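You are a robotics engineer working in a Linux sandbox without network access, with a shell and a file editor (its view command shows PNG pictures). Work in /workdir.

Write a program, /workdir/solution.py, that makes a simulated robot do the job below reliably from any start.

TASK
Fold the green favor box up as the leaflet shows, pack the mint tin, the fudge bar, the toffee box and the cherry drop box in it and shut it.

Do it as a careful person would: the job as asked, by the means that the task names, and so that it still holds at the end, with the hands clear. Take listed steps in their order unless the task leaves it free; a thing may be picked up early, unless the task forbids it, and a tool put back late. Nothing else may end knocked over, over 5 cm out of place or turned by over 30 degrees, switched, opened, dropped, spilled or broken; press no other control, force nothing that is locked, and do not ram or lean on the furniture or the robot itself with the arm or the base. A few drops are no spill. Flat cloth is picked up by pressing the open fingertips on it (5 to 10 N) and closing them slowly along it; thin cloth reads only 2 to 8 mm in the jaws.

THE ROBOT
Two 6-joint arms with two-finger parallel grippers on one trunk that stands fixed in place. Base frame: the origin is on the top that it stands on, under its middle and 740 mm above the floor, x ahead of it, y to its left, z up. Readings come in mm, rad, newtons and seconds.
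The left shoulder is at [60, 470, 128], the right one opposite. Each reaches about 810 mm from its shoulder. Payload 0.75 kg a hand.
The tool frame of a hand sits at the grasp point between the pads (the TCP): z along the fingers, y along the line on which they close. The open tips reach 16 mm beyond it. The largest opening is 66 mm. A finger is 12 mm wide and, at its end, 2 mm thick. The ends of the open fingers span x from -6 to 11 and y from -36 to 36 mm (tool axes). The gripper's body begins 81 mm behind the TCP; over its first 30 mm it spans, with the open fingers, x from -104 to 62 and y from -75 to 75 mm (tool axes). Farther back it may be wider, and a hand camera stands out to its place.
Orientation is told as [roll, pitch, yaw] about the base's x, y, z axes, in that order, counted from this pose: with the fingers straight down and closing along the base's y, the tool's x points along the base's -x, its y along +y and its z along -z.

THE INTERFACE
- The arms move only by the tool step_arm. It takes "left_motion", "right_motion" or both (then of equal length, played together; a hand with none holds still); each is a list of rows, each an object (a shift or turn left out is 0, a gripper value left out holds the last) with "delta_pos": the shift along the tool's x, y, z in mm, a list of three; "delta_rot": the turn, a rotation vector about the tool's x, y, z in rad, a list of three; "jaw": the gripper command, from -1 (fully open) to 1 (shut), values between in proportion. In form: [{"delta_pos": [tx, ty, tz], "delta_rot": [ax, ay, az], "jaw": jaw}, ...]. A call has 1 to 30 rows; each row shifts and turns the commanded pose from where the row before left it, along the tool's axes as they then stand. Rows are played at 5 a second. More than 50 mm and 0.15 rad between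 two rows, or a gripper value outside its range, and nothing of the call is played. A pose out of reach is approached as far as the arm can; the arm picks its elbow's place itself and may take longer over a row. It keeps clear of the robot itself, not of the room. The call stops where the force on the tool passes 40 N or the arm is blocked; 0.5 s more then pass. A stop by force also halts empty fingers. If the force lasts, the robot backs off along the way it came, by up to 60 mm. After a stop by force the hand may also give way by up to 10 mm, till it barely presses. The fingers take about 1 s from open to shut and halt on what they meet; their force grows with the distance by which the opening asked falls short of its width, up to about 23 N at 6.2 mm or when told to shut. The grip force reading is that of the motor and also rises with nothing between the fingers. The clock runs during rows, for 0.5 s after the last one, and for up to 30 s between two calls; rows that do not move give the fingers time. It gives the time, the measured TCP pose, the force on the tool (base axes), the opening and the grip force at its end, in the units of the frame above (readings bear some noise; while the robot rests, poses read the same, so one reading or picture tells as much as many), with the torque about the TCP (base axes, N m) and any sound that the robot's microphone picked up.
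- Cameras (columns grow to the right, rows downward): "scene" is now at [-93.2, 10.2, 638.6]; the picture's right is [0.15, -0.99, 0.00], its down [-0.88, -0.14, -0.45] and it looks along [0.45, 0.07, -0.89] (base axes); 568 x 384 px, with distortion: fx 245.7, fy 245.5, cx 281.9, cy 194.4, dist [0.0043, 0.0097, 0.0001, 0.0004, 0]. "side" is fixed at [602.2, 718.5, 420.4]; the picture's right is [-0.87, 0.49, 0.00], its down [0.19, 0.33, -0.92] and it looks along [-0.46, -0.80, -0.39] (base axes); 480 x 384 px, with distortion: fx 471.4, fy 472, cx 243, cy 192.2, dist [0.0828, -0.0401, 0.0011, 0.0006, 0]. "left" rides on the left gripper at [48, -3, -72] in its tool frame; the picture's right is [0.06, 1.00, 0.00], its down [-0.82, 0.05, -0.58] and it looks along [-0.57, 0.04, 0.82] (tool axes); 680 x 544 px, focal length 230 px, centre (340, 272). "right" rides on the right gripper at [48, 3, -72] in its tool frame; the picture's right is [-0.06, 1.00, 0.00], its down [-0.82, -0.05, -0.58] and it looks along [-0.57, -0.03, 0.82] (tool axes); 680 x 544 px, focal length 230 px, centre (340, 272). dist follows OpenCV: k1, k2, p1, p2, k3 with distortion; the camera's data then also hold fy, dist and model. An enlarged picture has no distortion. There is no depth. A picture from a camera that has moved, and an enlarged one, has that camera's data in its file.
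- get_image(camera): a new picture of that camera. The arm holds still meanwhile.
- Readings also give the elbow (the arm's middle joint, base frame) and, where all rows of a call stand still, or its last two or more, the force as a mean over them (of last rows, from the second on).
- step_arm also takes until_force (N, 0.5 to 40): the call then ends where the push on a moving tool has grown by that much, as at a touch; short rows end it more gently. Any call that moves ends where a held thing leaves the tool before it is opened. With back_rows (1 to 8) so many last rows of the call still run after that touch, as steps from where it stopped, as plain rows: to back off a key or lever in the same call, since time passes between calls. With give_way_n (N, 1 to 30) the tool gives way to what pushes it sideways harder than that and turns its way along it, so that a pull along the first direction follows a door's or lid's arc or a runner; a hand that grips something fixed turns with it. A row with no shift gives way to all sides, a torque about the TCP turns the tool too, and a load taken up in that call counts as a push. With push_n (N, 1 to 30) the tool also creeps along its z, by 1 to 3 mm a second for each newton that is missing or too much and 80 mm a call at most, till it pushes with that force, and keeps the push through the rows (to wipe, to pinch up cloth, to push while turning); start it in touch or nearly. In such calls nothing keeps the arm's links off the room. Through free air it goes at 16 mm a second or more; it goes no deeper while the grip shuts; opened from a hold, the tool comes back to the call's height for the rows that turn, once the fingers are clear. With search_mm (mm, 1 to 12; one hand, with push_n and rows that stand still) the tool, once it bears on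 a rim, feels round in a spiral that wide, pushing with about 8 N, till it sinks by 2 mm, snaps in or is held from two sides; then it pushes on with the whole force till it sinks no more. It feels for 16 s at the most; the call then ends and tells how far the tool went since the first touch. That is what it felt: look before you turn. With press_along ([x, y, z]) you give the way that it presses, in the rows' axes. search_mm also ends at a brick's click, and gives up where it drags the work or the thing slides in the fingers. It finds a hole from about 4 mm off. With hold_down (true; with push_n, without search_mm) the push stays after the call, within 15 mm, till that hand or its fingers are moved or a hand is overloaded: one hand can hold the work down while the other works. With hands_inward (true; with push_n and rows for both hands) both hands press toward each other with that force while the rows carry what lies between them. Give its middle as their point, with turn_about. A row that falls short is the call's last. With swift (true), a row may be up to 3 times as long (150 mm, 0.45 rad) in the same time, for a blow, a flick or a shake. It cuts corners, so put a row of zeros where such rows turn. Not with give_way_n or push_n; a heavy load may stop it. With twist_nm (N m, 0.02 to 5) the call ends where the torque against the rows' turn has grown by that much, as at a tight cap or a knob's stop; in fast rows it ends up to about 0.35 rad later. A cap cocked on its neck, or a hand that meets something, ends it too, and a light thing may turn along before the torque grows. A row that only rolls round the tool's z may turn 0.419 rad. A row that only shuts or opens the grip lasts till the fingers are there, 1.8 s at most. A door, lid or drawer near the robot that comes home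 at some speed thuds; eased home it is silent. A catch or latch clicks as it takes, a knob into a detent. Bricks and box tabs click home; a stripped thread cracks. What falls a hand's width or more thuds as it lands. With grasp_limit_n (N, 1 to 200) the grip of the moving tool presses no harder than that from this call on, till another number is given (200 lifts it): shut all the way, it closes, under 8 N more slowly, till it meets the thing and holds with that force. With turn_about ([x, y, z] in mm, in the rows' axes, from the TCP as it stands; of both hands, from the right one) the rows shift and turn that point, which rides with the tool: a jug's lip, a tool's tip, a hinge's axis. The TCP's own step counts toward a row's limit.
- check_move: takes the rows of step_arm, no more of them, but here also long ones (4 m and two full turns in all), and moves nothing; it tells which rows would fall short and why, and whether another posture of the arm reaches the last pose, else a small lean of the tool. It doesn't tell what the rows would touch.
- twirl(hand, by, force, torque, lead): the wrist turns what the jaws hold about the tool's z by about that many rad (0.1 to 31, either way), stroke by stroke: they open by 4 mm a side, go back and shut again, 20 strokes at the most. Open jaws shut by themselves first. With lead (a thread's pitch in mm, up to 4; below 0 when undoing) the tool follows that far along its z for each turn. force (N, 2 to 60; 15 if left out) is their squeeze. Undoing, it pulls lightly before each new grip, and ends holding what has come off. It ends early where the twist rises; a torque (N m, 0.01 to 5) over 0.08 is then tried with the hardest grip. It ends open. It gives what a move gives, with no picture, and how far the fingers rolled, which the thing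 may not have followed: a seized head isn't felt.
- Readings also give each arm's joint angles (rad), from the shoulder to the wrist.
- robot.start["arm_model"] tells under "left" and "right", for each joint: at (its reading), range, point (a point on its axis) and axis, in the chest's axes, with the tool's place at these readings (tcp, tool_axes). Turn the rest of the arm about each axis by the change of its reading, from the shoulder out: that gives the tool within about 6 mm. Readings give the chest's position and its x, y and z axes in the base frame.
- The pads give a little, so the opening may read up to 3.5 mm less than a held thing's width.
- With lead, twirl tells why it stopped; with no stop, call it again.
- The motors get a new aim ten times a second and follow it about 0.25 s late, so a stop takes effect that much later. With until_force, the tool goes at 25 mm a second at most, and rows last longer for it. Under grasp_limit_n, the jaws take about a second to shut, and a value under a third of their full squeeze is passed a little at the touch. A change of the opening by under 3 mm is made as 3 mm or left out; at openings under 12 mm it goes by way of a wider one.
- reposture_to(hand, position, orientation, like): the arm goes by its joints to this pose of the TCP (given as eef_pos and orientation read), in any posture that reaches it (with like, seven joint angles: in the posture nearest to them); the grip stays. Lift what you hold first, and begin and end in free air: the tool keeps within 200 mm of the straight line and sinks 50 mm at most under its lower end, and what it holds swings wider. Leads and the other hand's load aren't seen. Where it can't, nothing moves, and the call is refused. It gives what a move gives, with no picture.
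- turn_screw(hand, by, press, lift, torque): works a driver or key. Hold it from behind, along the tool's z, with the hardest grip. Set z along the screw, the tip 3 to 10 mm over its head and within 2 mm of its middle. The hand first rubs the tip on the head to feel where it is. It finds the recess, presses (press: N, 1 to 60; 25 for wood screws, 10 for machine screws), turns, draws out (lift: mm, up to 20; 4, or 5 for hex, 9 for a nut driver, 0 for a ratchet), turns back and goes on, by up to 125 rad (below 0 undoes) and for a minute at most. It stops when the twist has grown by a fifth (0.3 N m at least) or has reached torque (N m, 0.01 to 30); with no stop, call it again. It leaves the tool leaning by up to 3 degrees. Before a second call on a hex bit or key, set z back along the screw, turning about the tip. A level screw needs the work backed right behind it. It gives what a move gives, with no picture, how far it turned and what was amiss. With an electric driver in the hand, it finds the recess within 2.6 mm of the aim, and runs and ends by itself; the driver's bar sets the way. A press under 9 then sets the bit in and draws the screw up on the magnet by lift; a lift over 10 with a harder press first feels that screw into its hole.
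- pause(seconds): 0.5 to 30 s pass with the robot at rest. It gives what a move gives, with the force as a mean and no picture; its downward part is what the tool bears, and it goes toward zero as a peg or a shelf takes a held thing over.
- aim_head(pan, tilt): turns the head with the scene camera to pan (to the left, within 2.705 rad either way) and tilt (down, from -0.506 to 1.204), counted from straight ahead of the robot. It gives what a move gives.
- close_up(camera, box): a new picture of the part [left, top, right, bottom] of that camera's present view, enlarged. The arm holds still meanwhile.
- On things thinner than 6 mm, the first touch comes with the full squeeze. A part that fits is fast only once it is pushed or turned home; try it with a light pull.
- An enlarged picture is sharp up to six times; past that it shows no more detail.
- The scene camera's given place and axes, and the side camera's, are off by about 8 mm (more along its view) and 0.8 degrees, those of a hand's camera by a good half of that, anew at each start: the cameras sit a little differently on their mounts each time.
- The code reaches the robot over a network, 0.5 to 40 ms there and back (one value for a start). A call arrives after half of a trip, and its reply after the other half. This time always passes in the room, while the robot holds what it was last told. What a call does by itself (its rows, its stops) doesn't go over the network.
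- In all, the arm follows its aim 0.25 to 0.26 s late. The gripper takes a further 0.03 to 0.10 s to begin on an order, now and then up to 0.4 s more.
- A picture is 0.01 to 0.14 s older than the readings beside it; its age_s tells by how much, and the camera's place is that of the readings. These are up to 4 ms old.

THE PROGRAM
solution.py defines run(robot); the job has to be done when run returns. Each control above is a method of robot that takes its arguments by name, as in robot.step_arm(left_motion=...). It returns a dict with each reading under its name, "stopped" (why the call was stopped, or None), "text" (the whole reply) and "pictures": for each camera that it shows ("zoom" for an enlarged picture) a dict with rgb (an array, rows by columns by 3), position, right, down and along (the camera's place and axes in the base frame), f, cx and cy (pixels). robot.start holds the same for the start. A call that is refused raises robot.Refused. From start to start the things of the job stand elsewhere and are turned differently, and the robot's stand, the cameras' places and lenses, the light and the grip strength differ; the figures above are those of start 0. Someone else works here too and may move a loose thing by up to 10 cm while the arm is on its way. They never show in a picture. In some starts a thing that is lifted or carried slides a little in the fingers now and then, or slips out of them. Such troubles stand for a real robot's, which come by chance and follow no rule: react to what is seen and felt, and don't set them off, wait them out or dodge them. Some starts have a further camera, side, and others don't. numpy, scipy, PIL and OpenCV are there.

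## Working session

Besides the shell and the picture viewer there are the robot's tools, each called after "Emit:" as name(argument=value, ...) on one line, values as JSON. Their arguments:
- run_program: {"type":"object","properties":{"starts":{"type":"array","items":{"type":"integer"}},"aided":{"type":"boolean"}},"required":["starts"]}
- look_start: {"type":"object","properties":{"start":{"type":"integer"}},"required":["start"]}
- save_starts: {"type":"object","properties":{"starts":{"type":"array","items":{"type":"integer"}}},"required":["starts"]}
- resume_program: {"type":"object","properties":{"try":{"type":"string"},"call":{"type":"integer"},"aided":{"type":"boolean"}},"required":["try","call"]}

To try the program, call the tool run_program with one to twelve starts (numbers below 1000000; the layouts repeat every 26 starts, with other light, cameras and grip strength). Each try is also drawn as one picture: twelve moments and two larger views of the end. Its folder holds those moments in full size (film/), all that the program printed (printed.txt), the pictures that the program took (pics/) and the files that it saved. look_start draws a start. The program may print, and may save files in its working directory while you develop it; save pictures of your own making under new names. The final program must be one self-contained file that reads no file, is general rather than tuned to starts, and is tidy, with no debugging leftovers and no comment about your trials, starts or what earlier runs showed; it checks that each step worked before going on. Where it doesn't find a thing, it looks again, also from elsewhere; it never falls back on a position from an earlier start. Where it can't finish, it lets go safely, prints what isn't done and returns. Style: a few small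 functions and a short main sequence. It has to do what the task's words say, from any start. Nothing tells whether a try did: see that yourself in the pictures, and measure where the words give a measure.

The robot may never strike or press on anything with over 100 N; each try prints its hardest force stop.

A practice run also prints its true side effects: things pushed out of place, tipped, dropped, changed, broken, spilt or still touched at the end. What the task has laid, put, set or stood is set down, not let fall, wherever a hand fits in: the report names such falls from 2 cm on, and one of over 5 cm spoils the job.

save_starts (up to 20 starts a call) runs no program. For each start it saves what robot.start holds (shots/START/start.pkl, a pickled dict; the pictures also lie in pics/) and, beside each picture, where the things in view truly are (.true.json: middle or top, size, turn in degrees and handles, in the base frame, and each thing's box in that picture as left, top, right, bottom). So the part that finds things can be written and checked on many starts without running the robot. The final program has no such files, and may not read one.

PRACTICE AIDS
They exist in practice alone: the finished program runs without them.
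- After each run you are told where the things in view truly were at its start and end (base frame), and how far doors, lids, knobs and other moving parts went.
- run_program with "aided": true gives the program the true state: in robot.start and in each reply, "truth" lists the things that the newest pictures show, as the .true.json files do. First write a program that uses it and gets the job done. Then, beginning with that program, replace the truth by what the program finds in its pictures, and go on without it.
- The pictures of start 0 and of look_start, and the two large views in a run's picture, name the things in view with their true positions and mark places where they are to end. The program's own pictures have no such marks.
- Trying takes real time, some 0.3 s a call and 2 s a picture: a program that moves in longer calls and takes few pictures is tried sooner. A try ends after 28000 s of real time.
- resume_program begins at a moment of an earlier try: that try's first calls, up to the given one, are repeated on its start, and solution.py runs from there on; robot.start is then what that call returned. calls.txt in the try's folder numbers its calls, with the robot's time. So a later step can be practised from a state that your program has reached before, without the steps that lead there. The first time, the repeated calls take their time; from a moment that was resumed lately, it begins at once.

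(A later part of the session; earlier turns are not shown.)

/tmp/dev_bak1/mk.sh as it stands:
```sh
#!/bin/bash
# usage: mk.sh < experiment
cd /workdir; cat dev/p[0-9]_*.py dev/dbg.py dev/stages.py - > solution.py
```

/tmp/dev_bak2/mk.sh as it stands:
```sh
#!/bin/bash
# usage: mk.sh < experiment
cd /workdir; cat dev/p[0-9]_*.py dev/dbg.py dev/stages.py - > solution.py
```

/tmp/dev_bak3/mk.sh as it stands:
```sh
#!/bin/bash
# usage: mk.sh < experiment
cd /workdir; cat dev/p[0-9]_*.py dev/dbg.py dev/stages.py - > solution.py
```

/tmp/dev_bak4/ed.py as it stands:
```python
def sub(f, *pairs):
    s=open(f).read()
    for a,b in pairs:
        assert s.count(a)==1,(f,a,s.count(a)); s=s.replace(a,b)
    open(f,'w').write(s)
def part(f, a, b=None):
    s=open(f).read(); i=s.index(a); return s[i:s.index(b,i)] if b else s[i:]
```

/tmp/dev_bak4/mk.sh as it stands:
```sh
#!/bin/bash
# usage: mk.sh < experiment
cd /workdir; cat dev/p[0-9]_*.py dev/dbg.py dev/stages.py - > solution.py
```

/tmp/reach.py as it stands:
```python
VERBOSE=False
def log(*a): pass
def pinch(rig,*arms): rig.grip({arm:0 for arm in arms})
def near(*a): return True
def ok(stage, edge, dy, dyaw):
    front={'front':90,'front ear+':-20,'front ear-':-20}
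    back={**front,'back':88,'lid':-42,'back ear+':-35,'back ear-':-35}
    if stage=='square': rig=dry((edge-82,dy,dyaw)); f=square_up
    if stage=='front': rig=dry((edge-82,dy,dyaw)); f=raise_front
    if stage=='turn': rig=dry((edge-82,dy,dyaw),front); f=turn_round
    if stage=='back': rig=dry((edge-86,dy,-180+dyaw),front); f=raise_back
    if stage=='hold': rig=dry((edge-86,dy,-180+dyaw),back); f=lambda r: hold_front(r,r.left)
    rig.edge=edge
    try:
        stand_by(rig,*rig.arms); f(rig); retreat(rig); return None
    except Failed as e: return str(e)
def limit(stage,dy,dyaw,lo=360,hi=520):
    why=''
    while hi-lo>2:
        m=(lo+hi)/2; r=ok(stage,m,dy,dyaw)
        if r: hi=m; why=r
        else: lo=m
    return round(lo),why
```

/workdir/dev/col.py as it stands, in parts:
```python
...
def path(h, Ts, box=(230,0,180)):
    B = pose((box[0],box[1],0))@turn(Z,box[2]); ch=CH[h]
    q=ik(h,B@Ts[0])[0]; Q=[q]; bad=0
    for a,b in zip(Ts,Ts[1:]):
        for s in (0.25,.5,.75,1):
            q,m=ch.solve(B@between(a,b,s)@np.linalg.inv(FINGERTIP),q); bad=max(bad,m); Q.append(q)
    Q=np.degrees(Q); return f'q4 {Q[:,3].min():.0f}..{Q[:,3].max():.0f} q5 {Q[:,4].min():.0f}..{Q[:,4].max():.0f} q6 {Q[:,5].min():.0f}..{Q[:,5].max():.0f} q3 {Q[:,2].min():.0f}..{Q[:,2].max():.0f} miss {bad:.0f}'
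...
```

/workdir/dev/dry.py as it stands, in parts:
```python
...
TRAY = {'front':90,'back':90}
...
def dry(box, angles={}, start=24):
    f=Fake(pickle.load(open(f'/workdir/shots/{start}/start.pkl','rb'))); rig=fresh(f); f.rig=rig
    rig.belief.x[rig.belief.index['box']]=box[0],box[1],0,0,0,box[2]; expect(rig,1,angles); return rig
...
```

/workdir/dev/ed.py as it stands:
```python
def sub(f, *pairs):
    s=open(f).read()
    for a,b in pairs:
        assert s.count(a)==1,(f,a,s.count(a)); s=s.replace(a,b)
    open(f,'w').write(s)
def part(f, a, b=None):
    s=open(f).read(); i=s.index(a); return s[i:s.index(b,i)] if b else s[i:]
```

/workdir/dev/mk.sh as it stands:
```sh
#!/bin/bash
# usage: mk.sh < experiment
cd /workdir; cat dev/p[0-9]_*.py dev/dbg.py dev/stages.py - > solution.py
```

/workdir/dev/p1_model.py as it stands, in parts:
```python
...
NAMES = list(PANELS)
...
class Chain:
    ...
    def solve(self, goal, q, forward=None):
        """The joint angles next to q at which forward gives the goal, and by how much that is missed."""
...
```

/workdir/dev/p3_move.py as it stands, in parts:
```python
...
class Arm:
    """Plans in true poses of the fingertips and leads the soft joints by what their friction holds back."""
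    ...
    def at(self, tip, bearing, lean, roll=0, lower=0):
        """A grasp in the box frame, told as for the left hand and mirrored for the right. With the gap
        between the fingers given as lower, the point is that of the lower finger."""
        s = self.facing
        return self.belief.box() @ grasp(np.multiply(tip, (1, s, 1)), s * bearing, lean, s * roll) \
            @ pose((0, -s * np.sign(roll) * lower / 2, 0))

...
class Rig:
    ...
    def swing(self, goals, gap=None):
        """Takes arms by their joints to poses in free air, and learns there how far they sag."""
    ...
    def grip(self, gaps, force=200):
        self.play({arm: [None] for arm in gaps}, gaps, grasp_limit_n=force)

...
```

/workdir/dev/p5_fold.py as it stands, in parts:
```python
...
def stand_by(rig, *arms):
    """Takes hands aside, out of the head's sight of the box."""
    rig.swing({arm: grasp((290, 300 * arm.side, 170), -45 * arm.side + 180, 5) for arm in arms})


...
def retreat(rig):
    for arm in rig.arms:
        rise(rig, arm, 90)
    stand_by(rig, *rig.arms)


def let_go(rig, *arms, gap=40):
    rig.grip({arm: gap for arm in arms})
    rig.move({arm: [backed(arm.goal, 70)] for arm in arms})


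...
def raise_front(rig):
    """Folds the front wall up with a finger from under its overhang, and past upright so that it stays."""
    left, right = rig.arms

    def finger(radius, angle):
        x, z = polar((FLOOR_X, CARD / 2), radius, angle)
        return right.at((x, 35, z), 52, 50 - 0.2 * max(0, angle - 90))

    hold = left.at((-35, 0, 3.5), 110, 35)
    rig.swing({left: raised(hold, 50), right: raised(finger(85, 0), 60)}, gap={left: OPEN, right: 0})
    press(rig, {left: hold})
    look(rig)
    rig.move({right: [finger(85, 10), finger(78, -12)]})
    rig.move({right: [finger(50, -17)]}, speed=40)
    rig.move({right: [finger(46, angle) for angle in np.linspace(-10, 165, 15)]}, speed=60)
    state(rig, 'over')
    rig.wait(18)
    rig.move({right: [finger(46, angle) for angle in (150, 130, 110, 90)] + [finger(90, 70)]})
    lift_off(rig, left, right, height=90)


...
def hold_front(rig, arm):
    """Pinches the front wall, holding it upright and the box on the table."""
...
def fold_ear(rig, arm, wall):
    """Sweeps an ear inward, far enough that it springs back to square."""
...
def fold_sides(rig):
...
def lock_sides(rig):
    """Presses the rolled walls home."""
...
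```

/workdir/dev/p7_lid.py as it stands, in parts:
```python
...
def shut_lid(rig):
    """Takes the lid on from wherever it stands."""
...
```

```bash
cd /workdir; python3 - <<'E'
import sys; sys.path.insert(0,'dev')
from ed import sub
sub('dev/p5_fold.py',
 ('''    """Folds the front wall up with a finger from under its overhang, and past upright so that it stays."""
    left, right = rig.arms
''','''    """Folds the front wall up with a finger from under its overhang, and past upright so that it stays.
    The farther off the edge is, the more the hand has to come from the side to reach."""
    left, right = rig.arms
    bearing, lean = (np.interp(rig.edge, (380, 440), ends) for ends in ((52, 66), (50, 58)))
'''),
 ("right.at((x, 35, z), 52, 50 - 0.2 * max(0, angle - 90))", "right.at((x, 35, z), bearing, lean - 0.2 * max(0, angle - 90))"),
)
E
(cat /tmp/reach.py; cat <<'E'
from multiprocessing import Pool
def ok2(edge,dx,dy,dyaw):
    rig=dry((edge-82+dx,dy,dyaw)); rig.edge=edge
    try:
        stand_by(rig,*rig.arms); raise_front(rig); return None
    except Failed as e: return str(e)
def job(j):
    edge,dy,dyaw=j; lo,hi=-30,60; why=''
    while hi-lo>3:
        m=(lo+hi)/2; r=ok2(edge,m,dy,dyaw)
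        if r: hi=m; why=r
        else: lo=m
    return j, round(lo), why
jobs=[(e,dy,dyaw) for e in (380,395,408,425,440) for dy,dyaw in ((0,0),(10,4))]
with Pool(2) as p:
    for r in p.map(job,jobs): print(*r)
E
) | timeout 560 python3 dev/dry.py; cat dev/stages.py
```

```text
(380, 0, 0) 38 the right hand cannot reach [477. -35.  62.]
(380, 10, 4) 9 the right hand cannot reach [451. -15.  62.]
(395, 0, 0) 35 the right hand cannot reach [490. -35.  62.]
(395, 10, 4) 7 the right hand cannot reach [463. -15.  62.]
(408, 0, 0) 32 the right hand cannot reach [500. -35.  62.]
(408, 10, 4) 4 the right hand cannot reach [474. -15.  62.]
(425, 0, 0) 26 the right hand cannot reach [510. -35.  16.]
(425, 10, 4) -2 the right hand cannot reach [484. -15.  16.]
(440, 0, 0) 23 the right hand cannot reach [522. -35.  16.]
(440, 10, 4) -5 the right hand cannot reach [496. -15.  16.]

TAGS = 'cal clear square front turned back ears sides locked mint fudge toffee cherry done'.split()
def go(rig, first='cal', last='done'):
    for tag, (_, act, is_done, tries) in list(zip(TAGS, STEPS))[TAGS.index(first):TAGS.index(last) + 1]:
        carry_out(rig, act, is_done, tries); state(rig, '## ' + tag); ckpt(rig, tag)
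    log('   ALL', {k[:9]: int(round(v)) for k, v in LAST.items() if np.ndim(v) == 0 and abs(v) > 2})
```

```bash
cd /workdir; echo 'def experiment(robot): go(fresh(robot), "cal", "turned")' | dev/mk.sh; sed -i 's/np.interp(rig.edge, (380, 440), ends)/np.interp(440, (380, 440), ends)/' solution.py; grep -n "interp(440" solution.py
```

```text
933:    bearing, lean = (np.interp(440, (380, 440), ends) for ends in ((52, 66), (50, 58)))
```

Emit:
run_program(starts=[456123,97,91,104], aided=true)

```text
start 456123: the program ran to its end; ended at 187 s after 115 calls; force stops 0; side effects: none; picture: runs/090_start456123/film.png
truly, at the start (base frame, mm): green favor box middle [274.0, 98.0, 2.0], turned 115.0 degrees; mint tin middle [182.0, -308.0, 9.0], turned 54.0 degrees; green favor box inside top [271.0, 96.0, 3.0], turned 115.0 degrees; fudge bar middle [301.0, -346.0, 9.0], turned -158.0 degrees; toffee box middle [295.0, 372.0, 9.0], turned -5.0 degrees; cherry drop box middle [77.0, 316.0, 9.0], turned 61.0 degrees; green favor box left inner wall middle [351.0, -64.0, 2.0], turned to 0.0 degrees (shut 90.0, open 0.0); green favor box left wall top middle [338.0, -37.0, 2.0], turned to 0.0 degrees (shut 90.0, open 0.0); green favor box left outer wall middle [326.0, -10.0, 2.0], turned to -0.0 degrees (shut 90.0, open 0.0); green favor box left back ear middle [251.0, -38.0, 2.0], turned to 0.0 degrees (shut 90.0, open 0.0); green favor box left front ear middle [394.0, 30.0, 2.0], turned to -0.0 degrees (shut 90.0, open 0.0); green favor box left lid wing middle [173.0, -62.0, 2.0], turned to 0.0 degrees (shut 90.0, open 0.0); green favor box back wall middle [201.0, 64.0, 2.0], turned to -0.0 degrees (shut 90.0, open 0.0); green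 favor box right front ear middle [297.0, 235.0, 2.0], turned to -0.0 degrees (shut 90.0, open 0.0); green favor box front wall middle [347.0, 133.0, 2.0], turned to 0.0 degrees (shut 90.0, open 0.0); green favor box right outer wall middle [223.0, 207.0, 2.0], turned to -0.0 degrees (shut 90.0, open 0.0)
truly, at the end (base frame, mm): green favor box middle [319.0, 4.0, 2.0], turned -90.0 degrees; mint tin middle [141.0, -284.0, 9.0], turned 89.0 degrees; green favor box inside top [323.0, 4.0, 3.0], turned -90.0 degrees; fudge bar middle [301.0, -346.0, 9.0], turned -158.0 degrees; toffee box middle [295.0, 372.0, 9.0], turned -5.0 degrees; cherry drop box middle [77.0, 316.0, 9.0], turned 61.0 degrees; green favor box left inner wall middle [318.0, 183.0, 2.0], turned to -0.0 degrees (shut 90.0, open 0.0); green favor box right inner wall middle [320.0, -175.0, 2.0], turned to -0.0 degrees (shut 90.0, open 0.0); green favor box left wall top middle [318.0, 154.0, 2.0], turned to 0.1 degrees (shut 90.0, open 0.0); green favor box right wall top middle [320.0, -146.0, 2.0], turned to 0.4 degrees (shut 90.0, open 0.0); green favor box left front ear middle [249.0, 112.0, 27.0], turned to -40.8 degrees (shut 90.0, open 0.0); green favor box right front ear middle [250.0, -104.0, 27.0], turned to -40.8 degrees (shut 90.0, open 0.0); green favor box left outer wall middle [318.0, 124.0, 2.0], turned to 0.1 degrees (shut 90.0, open 0.0); green favor box right outer wall middle [320.0, -116.0, 2.0], turned to 0.4 degrees (shut 90.0, open 0.0); green favor box left back ear middle [398.0, 118.0, 2.0], turned to 0.2 degrees (shut 90.0, open 0.0); green favor box right back ear middle [399.0, -109.0, 2.0], turned to 0.3 degrees (shut 90.0, open 0.0)
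truly, parts that move: green favor box left inner wall turns from 90 (shut) to 0 (open) degrees: 0 at the start, 0 to 0 on the way, -0 at the end; green favor box left wall top turns from 90 (shut) to 0 (open) degrees: 0 at the start, 0 to 0.1 on the way, 0.1 at the end; green favor box left outer wall turns from 90 (shut) to 0 (open) degrees: -0 at the start, -0 to 0.1 on the way, 0.1 at the end; green favor box left back ear turns from 90 (shut) to 0 (open) degrees: 0 at the start, 0 to 0.2 on the way, 0.2 at the end; green favor box left front ear turns from 90 (shut) to 0 (open) degrees: -0 at the start, -72.6 to -0 on the way, -40.8 at the end; green favor box left lid wing turns from 90 (shut) to 0 (open) degrees: 0 at the start, 0 to 0 on the way, 0 at the end; green favor box back wall turns from 90 (shut) to 0 (open) degrees: -0 at the start, -0 to 0.7 on the way, -0 at the end; green favor box right front ear turns from 90 (shut) to 0 (open) degrees: -0 at the start, -72.6 to 0.1 on the way, -40.8 at the end

start 97: the program ran to its end; ended at 170 s after 119 calls; force stops 0; side effects: none; picture: runs/090_start97/film.png
truly, at the start (base frame, mm): green favor box middle [246.0, 55.0, 2.0], turned 97.0 degrees; mint tin middle [312.0, -305.0, 9.0], turned 10.0 degrees; green favor box inside top [242.0, 54.0, 3.0], turned 97.0 degrees; fudge bar middle [221.0, -240.0, 9.0], turned -165.0 degrees; toffee box middle [316.0, 339.0, 9.0], turned 43.0 degrees; cherry drop box middle [86.0, 256.0, 9.0], turned -15.0 degrees; green favor box left wall top middle [265.0, -94.0, 2.0], turned to 0.0 degrees (shut 90.0, open 0.0); green favor box left outer wall middle [261.0, -64.0, 2.0], turned to -0.0 degrees (shut 90.0, open 0.0);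 green favor box left inner wall middle [268.0, -123.0, 2.0], turned to 0.0 degrees (shut 90.0, open 0.0); green favor box left front ear middle [339.0, -48.0, 2.0], turned to -0.0 degrees (shut 90.0, open 0.0); green favor box right front ear middle [311.0, 177.0, 2.0], turned to -0.0 degrees (shut 90.0, open 0.0); green favor box left back ear middle [182.0, -68.0, 2.0], turned to 0.0 degrees (shut 90.0, open 0.0); green favor box right outer wall middle [231.0, 174.0, 2.0], turned to -0.0 degrees (shut 90.0, open 0.0); green favor box front wall middle [326.0, 65.0, 2.0], turned to 0.0 degrees (shut 90.0, open 0.0); green favor box right wall top middle [227.0, 203.0, 2.0], turned to 0.0 degrees (shut 90.0, open 0.0); green favor box right inner wall middle [224.0, 232.0, 2.0], turned to 0.0 degrees (shut 90.0, open 0.0)
truly, at the end (base frame, mm): green favor box middle [315.0, 3.0, 2.0], turned -89.0 degrees; mint tin middle [312.0, -305.0, 9.0], turned 10.0 degrees; green favor box inside top [319.0, 3.0, 3.0], turned -89.0 degrees; fudge bar middle [139.0, -263.0, 9.0], turned -90.0 degrees; toffee box middle [316.0, 339.0, 9.0], turned 43.0 degrees; cherry drop box middle [20.0, 261.0, 9.0], turned -88.0 degrees; green favor box left inner wall middle [313.0, 182.0, 2.0], turned to -0.0 degrees (shut 90.0, open 0.0); green favor box right inner wall middle [316.0, -177.0, 3.0], turned to -0.0 degrees (shut 90.0, open 0.0); green favor box left wall top middle [313.0, 152.0, 2.0], turned to 0.2 degrees (shut 90.0, open 0.0); green favor box right wall top middle [316.0, -147.0, 2.0], turned to 0.3 degrees (shut 90.0, open 0.0); green favor box left front ear middle [252.0, 115.0, 27.0], turned to -16.4 degrees (shut 90.0, open 0.0); green favor box right front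 ear middle [254.0, -110.0, 27.0], turned to -16.4 degrees (shut 90.0, open 0.0); green favor box left outer wall middle [313.0, 123.0, 2.0], turned to 0.0 degrees (shut 90.0, open 0.0); green favor box right outer wall middle [316.0, -117.0, 2.0], turned to 0.9 degrees (shut 90.0, open 0.0); green favor box left back ear middle [393.0, 117.0, 2.0], turned to 0.2 degrees (shut 90.0, open 0.0); green favor box right back ear middle [395.0, -110.0, 2.0], turned to 0.9 degrees (shut 90.0, open 0.0)
truly, parts that move: green favor box left wall top turns from 90 (shut) to 0 (open) degrees: 0 at the start, 0 to 0.2 on the way, 0.2 at the end; green favor box left outer wall turns from 90 (shut) to 0 (open) degrees: -0 at the start, -0 to 0.1 on the way, 0 at the end; green favor box left inner wall turns from 90 (shut) to 0 (open) degrees: 0 at the start, 0 to 0 on the way, -0 at the end; green favor box left front ear turns from 90 (shut) to 0 (open) degrees: -0 at the start, -35.8 to -0 on the way, -16.4 at the end; green favor box right front ear turns from 90 (shut) to 0 (open) degrees: -0 at the start, -35.8 to -0 on the way, -16.4 at the end; green favor box left back ear turns from 90 (shut) to 0 (open) degrees: 0 at the start, 0 to 0.2 on the way, 0.2 at the end; green favor box right outer wall turns from 90 (shut) to 0 (open) degrees: -0 at the start, -0 to 0.9 on the way, 0.9 at the end; green favor box front wall turns from 90 (shut) to 0 (open) degrees: 0 at the start, 0 to 148.7 on the way, 88.6 at the end

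start 91: the program ran to its end; ended at 174 s after 119 calls; force stops 0; side effects: none; picture: runs/090_start91/film.png
truly, at the start (base frame, mm): green favor box middle [226.0, -41.0, 2.0], turned 56.0 degrees; mint tin middle [203.0, -439.0, 9.0], turned -61.0 degrees; green favor box inside top [223.0, -39.0, 3.0], turned 56.0 degrees; fudge bar middle [126.0, -285.0, 9.0], turned 114.0 degrees; toffee box middle [197.0, 299.0, 9.0], turned -112.0 degrees; cherry drop box middle [301.0, 239.0, 9.0], turned -131.0 degrees; green favor box right front ear middle [356.0, 8.0, 2.0], turned to -0.0 degrees (shut 90.0, open 0.0); green favor box right wall top middle [311.0, 83.0, 2.0], turned to 0.0 degrees (shut 90.0, open 0.0); green favor box right outer wall middle [294.0, 58.0, 2.0], turned to -0.0 degrees (shut 90.0, open 0.0); green favor box right inner wall middle [327.0, 107.0, 2.0], turned to 0.0 degrees (shut 90.0, open 0.0); green favor box right back ear middle [225.0, 98.0, 2.0], turned to 0.0 degrees (shut 90.0, open 0.0); green favor box front wall middle [293.0, -86.0, 2.0], turned to 0.0 degrees (shut 90.0, open 0.0); green favor box left front ear middle [228.0, -179.0, 2.0], turned to -0.0 degrees (shut 90.0, open 0.0); green favor box back wall middle [160.0, 5.0, 2.0], turned to -0.0 degrees (shut 90.0, open 0.0); green favor box right lid wing middle [151.0, 133.0, 2.0], turned to 0.0 degrees (shut 90.0, open 0.0); green favor box left outer wall middle [159.0, -140.0, 2.0], turned to -0.0 degrees (shut 90.0, open 0.0)
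truly, at the end (base frame, mm): green favor box middle [315.0, 1.0, 2.0], turned -89.0 degrees; mint tin middle [203.0, -439.0, 9.0], turned -61.0 degrees; green favor box inside top [319.0, 1.0, 3.0], turned -89.0 degrees; fudge bar middle [126.0, -285.0, 9.0], turned 114.0 degrees; toffee box middle [261.0, 439.0, 9.0], turned -91.0 degrees; cherry drop box middle [300.0, 339.0, 9.0], turned -91.0 degrees; green favor box left inner wall middle [313.0, 180.0, 2.0], turned to -0.0 degrees (shut 90.0, open 0.0); green favor box right inner wall middle [317.0, -179.0, 2.0], turned to 0.1 degrees (shut 90.0, open 0.0); green favor box left wall top middle [313.0, 150.0, 2.0], turned to 0.4 degrees (shut 90.0, open 0.0); green favor box right wall top middle [317.0, -149.0, 2.0], turned to 0.1 degrees (shut 90.0, open 0.0); green favor box left front ear middle [251.0, 111.0, 27.0], turned to -21.6 degrees (shut 90.0, open 0.0); green favor box right front ear middle [254.0, -112.0, 27.0], turned to -21.6 degrees (shut 90.0, open 0.0); green favor box left outer wall middle [313.0, 121.0, 2.0], turned to 0.3 degrees (shut 90.0, open 0.0); green favor box right outer wall middle [317.0, -119.0, 2.0], turned to 0.3 degrees (shut 90.0, open 0.0); green favor box left back ear middle [393.0, 115.0, 2.0], turned to 0.3 degrees (shut 90.0, open 0.0); green favor box right back ear middle [396.0, -112.0, 2.0], turned to 0.3 degrees (shut 90.0, open 0.0)
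truly, parts that move: green favor box right front ear turns from 90 (shut) to 0 (open) degrees: -0 at the start, -45.9 to -0 on the way, -21.6 at the end; green favor box right wall top turns from 90 (shut) to 0 (open) degrees: 0 at the start, 0 to 0.1 on the way, 0.1 at the end; green favor box right outer wall turns from 90 (shut) to 0 (open) degrees: -0 at the start, -0 to 0.3 on the way, 0.3 at the end; green favor box right inner wall turns from 90 (shut) to 0 (open) degrees: 0 at the start, 0 to 0.1 on the way, 0.1 at the end; green favor box right back ear turns from 90 (shut) to 0 (open) degrees: 0 at the start, 0 to 0.3 on the way, 0.3 at the end; green favor box front wall turns from 90 (shut) to 0 (open) degrees: 0 at the start, 0 to 151.2 on the way, 89.7 at the end; green favor box left front ear turns from 90 (shut) to 0 (open) degrees: -0 at the start, -45.9 to 0.1 on the way, -21.6 at the end; green favor box back wall turns from 90 (shut) to 0 (open) degrees: -0 at the start, -0 to 0.3 on the way, -0 at the end

start 104: the program ran to its end; ended at 212 s after 169 calls; force stops 0; side effects: none; picture: runs/090_start104/film.png
truly, at the start (base frame, mm): green favor box middle [226.0, 27.0, 2.0], turned 99.0 degrees; mint tin middle [181.0, -317.0, 9.0], turned -153.0 degrees; green favor box inside top [222.0, 26.0, 3.0], turned 99.0 degrees; fudge bar middle [175.0, -209.0, 9.0], turned -44.0 degrees; toffee box middle [221.0, 351.0, 9.0], turned 131.0 degrees; cherry drop box middle [89.0, 242.0, 9.0], turned -93.0 degrees; green favor box left front ear middle [322.0, -73.0, 2.0], turned to -0.0 degrees (shut 90.0, open 0.0); green favor box left inner wall middle [254.0, -150.0, 2.0], turned to 0.0 degrees (shut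 90.0, open 0.0); green favor box left wall top middle [250.0, -121.0, 2.0], turned to 0.0 degrees (shut 90.0, open 0.0); green favor box left outer wall middle [245.0, -92.0, 2.0], turned to -0.0 degrees (shut 90.0, open 0.0); green favor box front wall middle [305.0, 40.0, 2.0], turned to 0.0 degrees (shut 90.0, open 0.0); green favor box left back ear middle [166.0, -98.0, 2.0], turned to 0.0 degrees (shut 90.0, open 0.0); green favor box right front ear middle [286.0, 151.0, 2.0], turned to -0.0 degrees (shut 90.0, open 0.0); green favor box right inner wall middle [197.0, 204.0, 2.0], turned to 0.0 degrees (shut 90.0, open 0.0); green favor box right wall top middle [202.0, 175.0, 2.0], turned to 0.0 degrees (shut 90.0, open 0.0); green favor box right outer wall middle [207.0, 145.0, 2.0], turned to -0.0 degrees (shut 90.0, open 0.0)
truly, at the end (base frame, mm): green favor box middle [316.0, 7.0, 2.0], turned -90.0 degrees; mint tin middle [293.0, -324.0, 9.0], turned -91.0 degrees; green favor box inside top [320.0, 7.0, 3.0], turned -90.0 degrees; fudge bar middle [123.0, -224.0, 9.0], turned -91.0 degrees; toffee box middle [265.0, 410.0, 9.0], turned 89.0 degrees; cherry drop box middle [29.0, 265.0, 9.0], turned -90.0 degrees; green favor box left inner wall middle [315.0, 187.0, 2.0], turned to -0.0 degrees (shut 90.0, open 0.0); green favor box right inner wall middle [317.0, -172.0, 3.0], turned to -0.0 degrees (shut 90.0, open 0.0); green favor box left wall top middle [316.0, 157.0, 2.0], turned to 0.3 degrees (shut 90.0, open 0.0); green favor box right wall top middle [317.0, -142.0, 2.0], turned to 0.3 degrees (shut 90.0, open 0.0); green favor box left front ear middle [255.0, 120.0, 27.0], turned to -15.4 degrees (shut 90.0, open 0.0); green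 favor box left outer wall middle [316.0, 127.0, 2.0], turned to -0.1 degrees (shut 90.0, open 0.0); green favor box right front ear middle [255.0, -105.0, 27.0], turned to -15.4 degrees (shut 90.0, open 0.0); green favor box right outer wall middle [316.0, -113.0, 2.0], turned to 0.7 degrees (shut 90.0, open 0.0); green favor box left back ear middle [395.0, 121.0, 2.0], turned to 0.2 degrees (shut 90.0, open 0.0); green favor box right back ear middle [396.0, -106.0, 2.0], turned to 0.7 degrees (shut 90.0, open 0.0)
truly, parts that move: green favor box left front ear turns from 90 (shut) to 0 (open) degrees: -0 at the start, -34.1 to 0.1 on the way, -15.4 at the end; green favor box left inner wall turns from 90 (shut) to 0 (open) degrees: 0 at the start, 0 to 0 on the way, -0 at the end; green favor box left wall top turns from 90 (shut) to 0 (open) degrees: 0 at the start, 0 to 0.3 on the way, 0.3 at the end; green favor box left outer wall turns from 90 (shut) to 0 (open) degrees: -0 at the start, -0.1 to 0.1 on the way, -0.1 at the end; green favor box front wall turns from 90 (shut) to 0 (open) degrees: 0 at the start, 0 to 148.2 on the way, 88.4 at the end; green favor box left back ear turns from 90 (shut) to 0 (open) degrees: 0 at the start, 0 to 0.2 on the way, 0.2 at the end; green favor box right front ear turns from 90 (shut) to 0 (open) degrees: -0 at the start, -34.1 to 0.1 on the way, -15.4 at the end; green favor box right inner wall turns from 90 (shut) to 0 (open) degrees: 0 at the start, 0 to 0 on the way, -0 at the end
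```

```bash
cd /workdir; for f in runs/090*/log.txt; do echo $f; grep -E "over|## |NOT DONE|TROUBLE" $f | cut -c1-220; done; for f in runs/085_start{1029,10[0-9][0-9]}/log.txt; do [ -f $f ] && (echo $f; grep -E "over|NOT DONE" $f | cut -c1-200|head -3); done 2>/dev/null | head -20
```

```text
runs/090_start104/log.txt
## cal   | box=226,27,2,9,0 mint =181,-317,9,-153 fudge=175,-209,9,-44 toffe=221,351,9,131 cherr=89,242,9,-93
  hover fudge 0.98 [ 176.2 -208.1  136. ] err [ 1.2  0.9 -0. ]
  hover fudge 0.98 [ 176.2 -208.4  136. ] err [1.2 0.6 0. ]
  hover cherr 0.98 [ 84.9 238.9  87.6] err [-4.1 -3.1  0.6]
  hover cherr 0.98 [ 84.8 239.1  87.5] err [-4.2 -2.9  0.5]
  hover mint  0.96 [ 182.7 -316.3   27.7] err [1.7 0.7 0.7]
  hover mint  0.95 [ 182.5 -316.5   29.1] err [1.5 0.5 2.1]
  hover toffe 0.97 [217.1 350.2 131.3] err [-3.9 -0.8  0.3]
  hover toffe 0.98 [217.  350.1 131.5] err [-4.  -0.9  0.5]
## clear |
## square | box=318,-2,2,1,0
over     L -41,2,5 e-7,2,2 F2,-6,16 g66 R 21,-35,30 e12,0,16 F7,-5,17 g0 | box=313,-3,2,-2,0 front=140 front ear-=-9 front ear+=-9
## front | front ear-=-15 front ear+=-15
## turned | box=316,7,2,-180,0
runs/090_start456123/log.txt
## cal   | box=274,98,2,25,0 mint =182,-308,9,54 fudge=301,-346,9,-158 toffe=295,372,9,-5 cherr=77,316,9,61
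  hover mint  0.95 [ 185.  -308.4   54.6] err [ 3.  -0.4  0.6]
  hover mint  0.93 [ 184.7 -308.3   55.5] err [ 2.7 -0.3  1.5]
## clear |
## square | box=318,-1,2,0,0
over     L -41,2,5 e-6,2,1 F0,-6,16 g65 R 22,-36,28 e13,-1,15 F8,-2,16 g0 | box=314,-2,2,-2,0 front=140 front ear-=-7 front ear+=-7
NOT DONE
over     L -37,1,5 e-3,2,1 F5,-5,14 g65 R 20,-34,28 e11,1,14 F4,-8,18 g0 | front=146 front ear-=-25 front ear+=-25
## front | front ear-=-41 front ear+=-41
## turned | box=319,4,2,-180,0
runs/090_start91/log.txt
## cal   | box=226,-41,2,-34,0 mint =203,-439,9,-61 fudge=126,-285,9,114 toffe=197,299,9,-112 cherr=301,239,9,-131
  hover cherr 0.99 [304.9 239.1  49.4] err [3.9 0.1 0.4]
  hover cherr 0.99 [305.3 239.5  49.3] err [4.3 0.5 0.3]
  hover toffe 0.98 [201.4 299.7  68.3] err [4.4 0.7 0.3]
  hover toffe 0.99 [201.2 299.4  68.6] err [4.2 0.4 0.6]
## clear L -185,274,151 e2,2,1 F5,-4,2 g66 R 141,-209,149 e2,-1,-1 F4,3,2 g66 |
## square | box=315,-2,2,-2,0
over     L -40,0,6 e-5,0,2 F3,-6,14 g66 R 21,-34,29 e11,1,16 F5,-4,18 g0 | box=311,-2,2,-4,0 front=141 front ear-=-9 front ear+=-9
## front | front ear-=-22 front ear+=-22
## turned | box=315,1,2,-179,0
runs/090_start97/log.txt
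## cal   | box=246,55,2,7,0 mint =312,-305,9,10 fudge=221,-240,9,-165 toffe=316,339,9,43 cherr=86,256,9,-15
  hover fudge 0.99 [ 226.8 -236.9   14.2] err [ 5.8  3.1 -0.8]
  hover fudge 0.99 [ 226.8 -237.2   14.1] err [ 5.8  2.8 -0.9]
  hover cherr 0.98 [ 91.6 257.7 164.7] err [ 5.6  1.7 -0.3]
  hover cherr 0.99 [ 91.4 257.7 164.8] err [ 5.4  1.7 -0.2]
## clear |
## square | box=317,-1,2,0,0
over     L -39,2,5 e-4,2,2 F0,-3,17 g66 R 21,-35,30 e12,0,16 F8,-3,18 g0 | box=313,-2,2,-2,0 front=140 front ear-=-9 front ear+=-9
## front | front ear-=-16 front ear+=-16
## turned | box=315,3,2,-179,0
runs/085_start1029/log.txt
  hover fudge 0.96 [ 148.1 -314.     8. ] err [-6.9 -0.  -0. ]
NOT DONE
  hover fudge 0.99 [ 168.  -288.1    8. ] err [-5.  -0.1  0. ]
runs/085_start1001/log.txt
  hover cherr 0.98 [303.6 239.2  49.4] err [2.6 0.2 0.4]
  hover cherr 0.99 [303.4 239.5  49.4] err [2.4 0.5 0.4]
  hover toffe 0.98 [199.9 299.7  68.5] err [2.9 0.7 0.5]
runs/085_start1005/log.txt
NOT DONE
  hover mint  0.96 [ 210.  -301.6   89.9] err [-3.   2.4 -1.1]
  hover mint  0.97 [ 210.2 -301.7   89.9] err [-2.8  2.3 -1.1]
runs/085_start1012/log.txt
  hover fudge 0.83 [ 102.1 -307.4   96. ] err [ 0.1  1.6 -0. ]
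NOT DONE
  hover toffe 0.98 [ 65.4 229.5 171. ] err [ 3.4 -1.5 -1. ]
runs/085_start1013/log.txt
  hover cherr 0.98 [111.8 263.4  -3.1] err [-1.2 -0.6 -0.1]
  hover cherr 0.98 [112.1 263.6  -3.2] err [-0.9 -0.4 -0.2]
  hover mint  0.9 [ 158.1 -366.8   44.3] err [ 0.1 15.2 -2.7]
```

```bash
cd /workdir; grep -h "^over" runs/0[5-8]*/log.txt | cut -c1-170 | tail -14; for f in runs/08[45]*/log.txt; do awk '/## square/{s=1} s&&/NOT DONE/{print FILENAME, "front repeated"} /## front/{s=0}' $f; done; sed -n 946,949p /tmp/final_v6.py
```

```text
over     L 27,1,116 e0,1,1 F-1,0,-4 g60 R 14,68,87 e2,1,-2 F4,2,0 g38 | cherr=224,-31,12,90 wing+=94
over     L -39,1,7 e-4,1,3 F1,-4,18 g66 R 23,-35,27 e13,0,14 F9,-4,21 g0 | box=265,1,2,-1,0 front=140 front ear-=-9 front ear+=-9
over     L -23,-93,108 e0,-2,0 F-1,2,8 g2 R -27,81,126 e0,0,0 F8,6,-2 g61 | box=254,6,2,-179,0
over     L -27,-81,126 e0,0,0 F-5,4,0 g61 R -24,76,122 e-1,2,-2 F4,2,-1 g48 | lid=15
over     L 28,1,117 e0,1,2 F1,-3,-3 g61 R 14,70,84 e1,3,-5 F4,1,-1 g37 | wing+=92
over     L -40,1,5 e-5,2,2 F-1,-6,15 g66 R 24,-36,26 e14,-1,13 F8,-6,20 g0 | box=270,1,2,-2,0 front=141 front ear-=-10 front ear+=-10
over     L -37,1,5 e-2,1,1 F3,-6,15 g66 R 21,-35,25 e11,0,12 F6,-7,20 g0 | front=148 front ear-=-29 front ear+=-29
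over     L -21,-90,107 e2,1,-1 F0,0,6 g2 R -27,81,126 e0,0,0 F6,4,0 g61 |
over     L -27,-82,125 e0,-1,0 F2,-2,1 g61 R -22,75,123 e2,1,-2 F4,1,-2 g48 |
over     L 28,0,116 e1,0,0 F-1,0,-5 g61 R 14,68,85 e2,2,-4 F3,2,1 g38 | mint =263,-40,12,87 wing+=92
over     L -37,4,7 e-1,1,4 F1,-5,19 g66 R 23,-36,27 e14,-1,14 F7,-4,18 g0 | box=264,-5,2,-1,0 front=140 front ear-=-9 front ear+=-9
over     L -21,-90,109 e1,1,1 F0,-1,6 g2 R -27,81,127 e0,0,1 F0,0,-3 g61 |
over     L -27,-81,126 e0,0,1 F7,-5,-2 g61 R -24,75,123 e0,1,-1 F4,2,-2 g48 |
over     L 28,0,115 e0,0,-1 F1,-2,2 g61 R 13,68,87 e0,2,-2 F3,1,0 g38 | box=238,1,2,-180,0
runs/085_start1029/log.txt front repeated
    return look(rig, *guesses)['front'] > 78


def half_turn(start, end):
```

```bash
cd /workdir; python3 - <<'E'
import sys; sys.path.insert(0,'dev')
from ed import sub
sub('dev/p5_fold.py', ("np.interp(rig.edge, (380, 440), ends)", "np.interp(rig.edge, (365, 425), ends)"))
E
sed -n 1464,1616p /tmp/final_v6.py
```

```text
# ---------------------------------------------------------------- shutting

def on_panel(rig, name, angles, T):
    """A pose told on the flat blank, as it rides on a panel when the box is folded to these angles."""
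    box = rig.belief.box()
    return box @ panel_poses({**rig.belief.angles(), **angles})[name] @ np.linalg.inv(box) @ T


def by_flap(rig, arm, flap, lid, fold):
    """The pinch on the tuck or a wing."""
    grip = arm.at((-234, 48, CARD / 2), 116, 90, 90) if flap == 'tuck' else arm.at((-168, 100, CARD / 2), 130, 90, -90)
    return on_panel(rig, flap, {'lid': lid, flap: fold}, grip)


def over_crease(rig, arm, flap, lid, slant, gap):
    """The pose with one fingertip on the lid and the other beyond a flap's crease."""
    if flap == 'tuck':
        grip = arm.at((-183.4, 0, 0), 180, 90 + slant, -90, gap) @ turn(Y, -20)
    else:
        grip = arm.at((-183, 54, 0), 90, 90 + slant, 90, gap) @ turn(Y, -10)
    return on_panel(rig, 'lid', {'lid': lid}, grip)


def span(fold):
    """The slant and the gap with which fingers over a crease hold its flap at an angle."""
    chord = polar((28, CARD / 2), 30, fold, CARD / 2)
    return np.degrees(np.arctan2(*chord)), np.hypot(*chord)


def take_flap(rig, arm, flap, lid):
    grip = by_flap(rig, arm, flap, lid, rig.belief[flap][0])
    rig.swing({arm: backed(grip, 85)}, gap={arm: 50})
    rig.move({arm: [grip]}, speed=80)
    rig.settle(arm, within=1.5)
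    pinch(rig, arm)


def crease(rig, arm, flap, lid):
    """Bends a flap just past square. It springs half way back, and so will bear on its wall in the box."""
    if rig.belief[flap] < 40:
        folds = np.linspace(rig.belief[flap][0], 112, 9)[1:]
        rig.move({arm: [by_flap(rig, arm, flap, lid, fold) for fold in folds]}, speed=60)
        rig.move({arm: [by_flap(rig, arm, flap, lid, fold) for fold in (95, 78, 60)]}, speed=60)
        expect(rig, 3, {flap: 55})


def reach_over(rig, arm, flap, lid):
    slant, gap = span(55)
    T = over_crease(rig, arm, flap, lid - 3, slant, gap + 8)
    rig.swing({arm: backed(T, 70)}, gap={arm: gap + 8})
    rig.move({arm: [T]}, speed=80)
    rig.settle(arm, within=1.2)


def hold_in(rig, flaps, lid, *folds, push=-Z):
    for slant, gap in map(span, folds):
        rig.move({arm: [over_crease(rig, arm, flap, lid, slant, gap)] for arm, flap in flaps.items()},
                 speed=25, gap={arm: gap - 1.5 for arm in flaps}, push={arm: push for arm in flaps})


def bend_flaps(rig):
    """Creases the tuck and the wings, and brings the lid forward by the wings."""
    left, right = rig.arms
    lid = rig.belief['lid'][0]
    take_flap(rig, right, own(right, 'wing'), lid)
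    if rig.belief['tuck'] < 40:
        take_flap(rig, left, 'tuck', lid)
        crease(rig, left, 'tuck', lid)
        let_go(rig, left, gap=24)
    take_flap(rig, left, own(left, 'wing'), lid)
    for arm in rig.arms:
        crease(rig, arm, own(arm, 'wing'), lid)
    rig.move({arm: [by_flap(rig, arm, own(arm, 'wing'), angle, 60) for angle in np.linspace(lid, 20, 6)[1:]]
              for arm in rig.arms}, speed=60, push={arm: -2 * Z for arm in rig.arms})
    expect(rig, 3, {'lid': 18})


def lead_wings_in(rig):
    """Holds the wings in and lowers the lid till they are between the side walls."""
    wings = {arm: own(arm, 'wing') for arm in rig.arms}
    for arm in rig.arms[::-1]:
        let_go(rig, arm, gap=24)
        stand_by(rig, arm)
        reach_over(rig, arm, wings[arm], 18)
        hold_in(rig, {arm: wings[arm]}, 18, 68)
    hold_in(rig, wings, 18, 85, 100)
    rig.move({arm: [over_crease(rig, arm, wings[arm], lid, *span(100)) for lid in (27, 36, 45, 55)] for arm in wings},
             speed=40, push=rig.both(-3 * Z))
    expect(rig, 3, {'lid': 52, 'wing+': 90, 'wing-': 90})


def leave_wing(rig, arm):
    if not arm.is_aside:
        hold_in(rig, {arm: own(arm, 'wing')}, 53, 80)
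        rig.move({arm: [backed(arm.goal, 70)]})


def lead_tuck_in(rig):
    """Holds the tuck in and lowers the lid home, with the other hand as a stop behind the box."""
    left, right = rig.arms
    forward, lid = rig.belief.box()[:3, 0], rig.belief['lid'][0]
    leave_wing(rig, left)
    reach_over(rig, left, 'tuck', lid)
    hold_in(rig, {left: 'tuck'}, lid, 55)
    leave_wing(rig, right)
    stop = right.at((-62, 5, 42), 155, 24, -155)
    behind = pose(-12 * forward) @ stop
    rig.swing({right: backed(behind, 60)}, gap={right: 50})
    rig.move({right: [behind]}, speed=80)
    rig.move({right: [stop]}, speed=25)
    hold_in(rig, {left: 'tuck'}, 52, 72, 88, 100, 110, 120, push=-0.7 * forward - 2 * Z)
    slant, gap = span(120)
    rig.move({left: [over_crease(rig, left, 'tuck', lid, slant, gap) for lid in (63, 71)]}, speed=40,
             push={left: -0.7 * forward - 3 * Z})
    rig.move({left: [over_crease(rig, left, 'tuck', *step, gap) for step in ((72, 55), (74, 78), (82, 98), (91, 102))],
              right: [stop, stop, behind, behind]}, speed=40, push={left: -4 * Z})
    lift_off(rig, left, right)
    stand_by(rig, right)


def press_lid(rig):
    arm = rig.left
    spot = arm.at((35, 0, WALL + CARD), 90, 10)
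    rig.swing({arm: raised(spot, 60)}, gap={arm: 24})
    press(rig, {arm: spot}, 4)
    rig.wait(1)
    lift_off(rig, arm)


def shut_lid(rig):
    """Takes the lid on from wherever it stands."""
    if rig.belief['lid'] < 40:
        bend_flaps(rig)
        lead_wings_in(rig)
    if rig.belief['lid'] < 72:
        lead_tuck_in(rig)
    press_lid(rig)


def is_shut(rig):
    """Looks from above, then from the side: only there does a lid that is ajar show."""
    def flaps(lid, tuck, wings):
        return {'lid': lid, 'tuck': tuck, 'wing+': wings, 'wing-': wings}

    lowered = flaps(90, 88, 88), flaps(64, 55, 88), flaps(50, 55, 55)
    if look(rig, *lowered, flaps(0, 55, 55), flaps(-40, 55, 55), flaps(-40, 0, 0))['lid'] > 40:
        rig.swing({rig.left: rig.left.at((0, 165, 75), 90, 60)}, gap={rig.left: OPEN})
        look(rig, *lowered, spread=6, arm=rig.left)
        stand_by(rig, rig.left)
    return rig.belief['lid'] > 84 and min(rig.belief['wing+'], rig.belief['wing-']) > 70


# ---------------------------------------------------------------- the job
```

```bash
cd /workdir; cat > /tmp/reach2.py <<'E'
VERBOSE=False
def log(*a): pass
def tabs(*a): pass
def pinch(rig,*arms): rig.grip({arm:0 for arm in arms})
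from multiprocessing import Pool
OPENBOX={**TRAY,'top+':90,'top-':90,'inner+':89,'inner-':89}
EARS={'front':88,'back':84,'lid':-42,**{n:88 for n in NAMES if 'ear' in n}}
def ok(j):
    stage,x,y,yaw,lid=j
    box=(x,y,-180+yaw)
    if stage=='ears':
        rig=dry(box,{'front':88,'back':86,'lid':-42,'back ear+':-45,'back ear-':-45})
        def f(r):
            for arm,other in (r.arms[::-1],r.arms):
                hold_front(r,other)
                for wall in ('back','front'): fold_ear(r,arm,wall)
                let_go(r,other)
    if stage=='sides': rig=dry(box,EARS); f=lambda r:(fold_sides(r),retreat(r),lock_sides(r))
    if stage=='lid':
        rig=dry(box,{**OPENBOX,'lid':lid})
        f=lambda r:(shut_lid(r),retreat(r),r.swing({r.left: r.left.at((0, 165, 75), 90, 60)}))
    try:
        stand_by(rig,*rig.arms); f(rig); retreat(rig); return j,None
    except Failed as e: return j,str(e)
jobs=[(st,x,y,yaw,-40) for st in ('ears','sides','lid') for x in (205,270) for y in (-20,20) for yaw in (-9,6)]
with Pool(2) as p:
    for j,r in p.map(ok,jobs): print(j,r or 'ok')
E
timeout 570 python3 dev/dry.py < /tmp/reach2.py
```

```text
('ears', 205, -20, -9, -40) the right hand cannot reach [140. -74.  86.]
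('ears', 205, -20, 6, -40) the left hand cannot reach [145.  22.  28.]
('ears', 205, 20, -9, -40) the right hand cannot reach [140. -34.  86.]
('ears', 205, 20, 6, -40) the left hand cannot reach [145.  62.  28.]
('ears', 270, -20, -9, -40) ok
('ears', 270, -20, 6, -40) ok
('ears', 270, 20, -9, -40) ok
('ears', 270, 20, 6, -40) ok
('sides', 205, -20, -9, -40) the right hand cannot reach [140. -74.  86.]
('sides', 205, -20, 6, -40) ok
('sides', 205, 20, -9, -40) the right hand cannot reach [140. -34.  86.]
('sides', 205, 20, 6, -40) ok
('sides', 270, -20, -9, -40) ok
('sides', 270, -20, 6, -40) ok
('sides', 270, 20, -9, -40) ok
('sides', 270, 20, 6, -40) ok
('lid', 205, -20, -9, -40) ok
('lid', 205, -20, 6, -40) the left hand cannot reach [301.  38. 147.]
('lid', 205, 20, -9, -40) ok
('lid', 205, 20, 6, -40) the left hand cannot reach [300.  78. 143.]
('lid', 270, -20, -9, -40) ok
('lid', 270, -20, 6, -40) ok
('lid', 270, 20, -9, -40) ok
('lid', 270, 20, 6, -40) the right hand cannot reach [367.  15.  97.]
```

```bash
cd /workdir; sed -i '/^jobs=/,$d' /tmp/reach2.py; (cat /tmp/reach2.py; cat <<'E'
def lim(j):
    st,base,axis,far=j; lo,hi=0,far; why=''
    def t(v):
        b=list(base); b[axis]+=v; return ok((st,*b,-40))[1]
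    if not t(far): return j,'>',far,''
    for _ in range(4):
        m=(lo+hi)/2; r=t(m)
        if r: hi=m; why=r
        else: lo=m
    return j,'=',round(lo,1),why
jobs=[(st,(225,0,0),0,-32) for st in ('ears','sides','lid')]+[(st,(222,0,0),2,s*16) for st in ('ears','sides','lid') for s in (1,-1)]+[('lid',(252,0,0),2,s*16) for s in (1,-1)]+[('lid',(240,0,0),1,s*48) for s in (1,-1)]+[('lid',(240,0,0),0,64)]
with Pool(2) as p:
    for r in p.map(lim,jobs): print(*r)
E
) | timeout 570 python3 dev/dry.py
```

```text
('ears', (225, 0, 0), 0, -32) > -32 
('sides', (225, 0, 0), 0, -32) > -32 
('lid', (225, 0, 0), 0, -32) > -32 
('ears', (222, 0, 0), 2, 16) = 6.0 the left hand cannot reach [161.  41.  28.]
('ears', (222, 0, 0), 2, -16) = -6.0 the right hand cannot reach [161. -41.  28.]
('sides', (222, 0, 0), 2, 16) = 13.0 the left hand cannot reach [195.  83.  96.]
('sides', (222, 0, 0), 2, -16) = -6.0 the right hand cannot reach [161. -41.  28.]
('lid', (222, 0, 0), 2, 16) = 4.0 the left hand cannot reach [317.  56. 142.]
('lid', (222, 0, 0), 2, -16) > -16 
('lid', (252, 0, 0), 2, 16) = 7.0 the left hand cannot reach [344.  61. 142.]
('lid', (252, 0, 0), 2, -16) = -13.0 the left hand cannot reach [354.  92. 152.]
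('lid', (240, 0, 0), 1, 48) = 42.0 the right hand cannot reach [336.  30.  97.]
('lid', (240, 0, 0), 1, -48) > -48 
('lid', (240, 0, 0), 0, 64) = 48.0 the right hand cannot reach [388. -15.  97.]
```

```bash
cd /workdir; cat > /tmp/r3.py <<'E'
import traceback
def trace(j):
    orig=Arm.joints_for
    last={}
    def jf(self,goal,q):
        try: return orig(self,goal,q)
        except Failed:
            qq,miss=self.chain.solve(goal,q,self.tip); last.update(q=np.round(np.degrees(qq)),miss=round(miss,1),st=[f'{f.name}' for f in traceback.extract_stack()[-6:-1]]); raise
    Arm.joints_for=jf
    r=ok(j); Arm.joints_for=orig
    print(r,last)
rig=dry((230,0,-180)); print(np.round(np.degrees(rig.left.chain.range)).T)
for j in [('ears',222,0,8,-40),('lid',222,0,6,-40),('lid',252,0,9,-40),('lid',252,0,-15,-40),('lid',295,0,0,-40)]: trace(j)
E
cat /tmp/reach2.py /tmp/r3.py | timeout 570 python3 dev/dry.py
```

```text
[[-175. -104.    2. -175. -105. -175.]
 [ 175.   70.  178.  175.  126.  175.]]
(('ears', 222, 0, 8, -40), 'the left hand cannot reach [161.  40.  28.]') {'q': array([ 77.,  15., 109.,  -0.,  41., 175.]), 'miss': np.float64(0.0), 'st': ['trace', 'ok', 'f', 'hold_front', 'move']}
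(('lid', 222, 0, 6, -40), 'the left hand cannot reach [317.  58. 143.]') {'q': array([ 56.,   7., 137., 175.,  44., -66.]), 'miss': np.float64(0.0), 'st': ['<lambda>', 'shut_lid', 'bend_flaps', 'crease', 'move']}
(('lid', 252, 0, 9, -40), 'the left hand cannot reach [343.  63. 143.]') {'q': array([ 53.,   8., 135., 175.,  43., -66.]), 'miss': np.float64(0.0), 'st': ['<lambda>', 'shut_lid', 'bend_flaps', 'crease', 'move']}
(('lid', 252, 0, -15, -40), 'the left hand cannot reach [356.  90. 152.]') {'q': array([  34.,   59.,   31., -119., -127., -116.]), 'miss': np.float64(0.0), 'st': ['lead_wings_in', 'reach_over', 'swing', 'swing', 'posture_for']}
(('lid', 295, 0, 0, -40), 'the right hand cannot reach [391. -15.  97.]') {'q': array([  45.,   55.,   27., -157., -105., -130.]), 'miss': np.float64(3.8), 'st': ['shut_lid', 'lead_tuck_in', 'swing', 'swing', 'posture_for']}
```

```bash
cd /workdir; ls runs/089_start987654 | head; sed -n '150,152p' runs/089_start987654/calls.txt | cut -c1-400; ls -la runs/089_start987654 | head -12
```

```text
calls.txt
film
film.png
pics
printed.txt
solution.py
150 263.4 s step_arm
151 264.5 s step_arm
152 265.8 s step_arm
total 1576
drwxr-xr-x   4 agent agent    4096 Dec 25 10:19 .
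drwxr-xr-x 223 agent agent   12288 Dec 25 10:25 ..
-rw-r--r--   1 agent agent   11061 Jan  1  1970 calls.txt
drwxr-xr-x   2 agent agent    4096 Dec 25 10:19 film
-rw-r--r--   1 agent agent 1493229 Jan  1  1970 film.png
drwxr-xr-x   2 agent agent    4096 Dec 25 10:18 pics
-rw-r--r--   1 agent agent     143 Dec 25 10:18 printed.txt
-rw-r--r--   1 agent agent   75716 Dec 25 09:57 solution.py
```

```bash
cd /workdir; grep -n "def ckpt" -A22 dev/dbg.py; for t in square front turned back ears cherry; do echo $t $(ls runs/0[6-9]*/ck_$t.pkl | wc -l); done
```

```text
45:def ckpt(rig, name):
46-    robot = rig.robot; rig.robot = None
47-    d = dict(n=robot.n, rig={k: v for k, v in rig.__dict__.items() if k not in ('belief', 'arms', 'left', 'right', 'scene')}, scene=rig.scene.__dict__,
48-             x=rig.belief.x, P=rig.belief.P, start=rig.first, arms=[{k: v for k, v in a.__dict__.items() if k not in ('belief', 'chain')} for a in rig.arms])
49-    pickle.dump(d, open(f'ck_{name}.pkl', 'wb')); rig.robot = robot; log('CKPT', name, 'call', robot.n, 't', robot.moved['time_s'])
50-def fresh(robot):
51-    rig = Rig(Counted(robot)); rig.first = robot.start; return rig
52-def restore(robot, path):
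53-    d = pickle.load(open(path, 'rb'))
54-    class F: start = d['start']
55-    rig = Rig(F); rig.__dict__.update(d['rig']); rig.robot = Counted(robot, d['n']); rig.belief.x, rig.belief.P = d['x'], d['P']; rig.scene.__dict__ = d['scene']
56-    for a, s in zip(rig.arms, d['arms']): s.pop('goal', 0); a.__dict__.update(s)
57-    return rig
58-SNAPS = []; SNAP = False
59-LAST = {}
60-def state(rig, tag=''):
61-    B = np.linalg.inv(rig.belief.box()); I = lambda v: ','.join(str(int(round(x))) for x in v)
62-    arms = [f"{a.hand[0].upper()} {I((B @ a.tip())[:3, 3])} e{I(B[:3,:3] @ (a.tip() - a.goal)[:3, 3])} F{I(rig.robot.moved[a.hand + '_force'])} g{a.gap:.0f}" for a in rig.arms if a.tip()[2, 3] < 160]
63-    now = truth_now(rig.robot.last); new = {k: v for k, v in now.items() if np.abs(np.subtract(LAST.get(k, 0), v)).max() > 1.4}; LAST.update(new)
64-    log(f'{tag:8s}', *arms, '|', *[f'{k}={I(np.atleast_1d(v))}' for k, v in new.items()])
65-def truth_now(reply):
66-    out = {}
67-    for t in reply.get('truth') or []:
square 29
front 28
turned 28
back 24
ears 24
cherry 24
```

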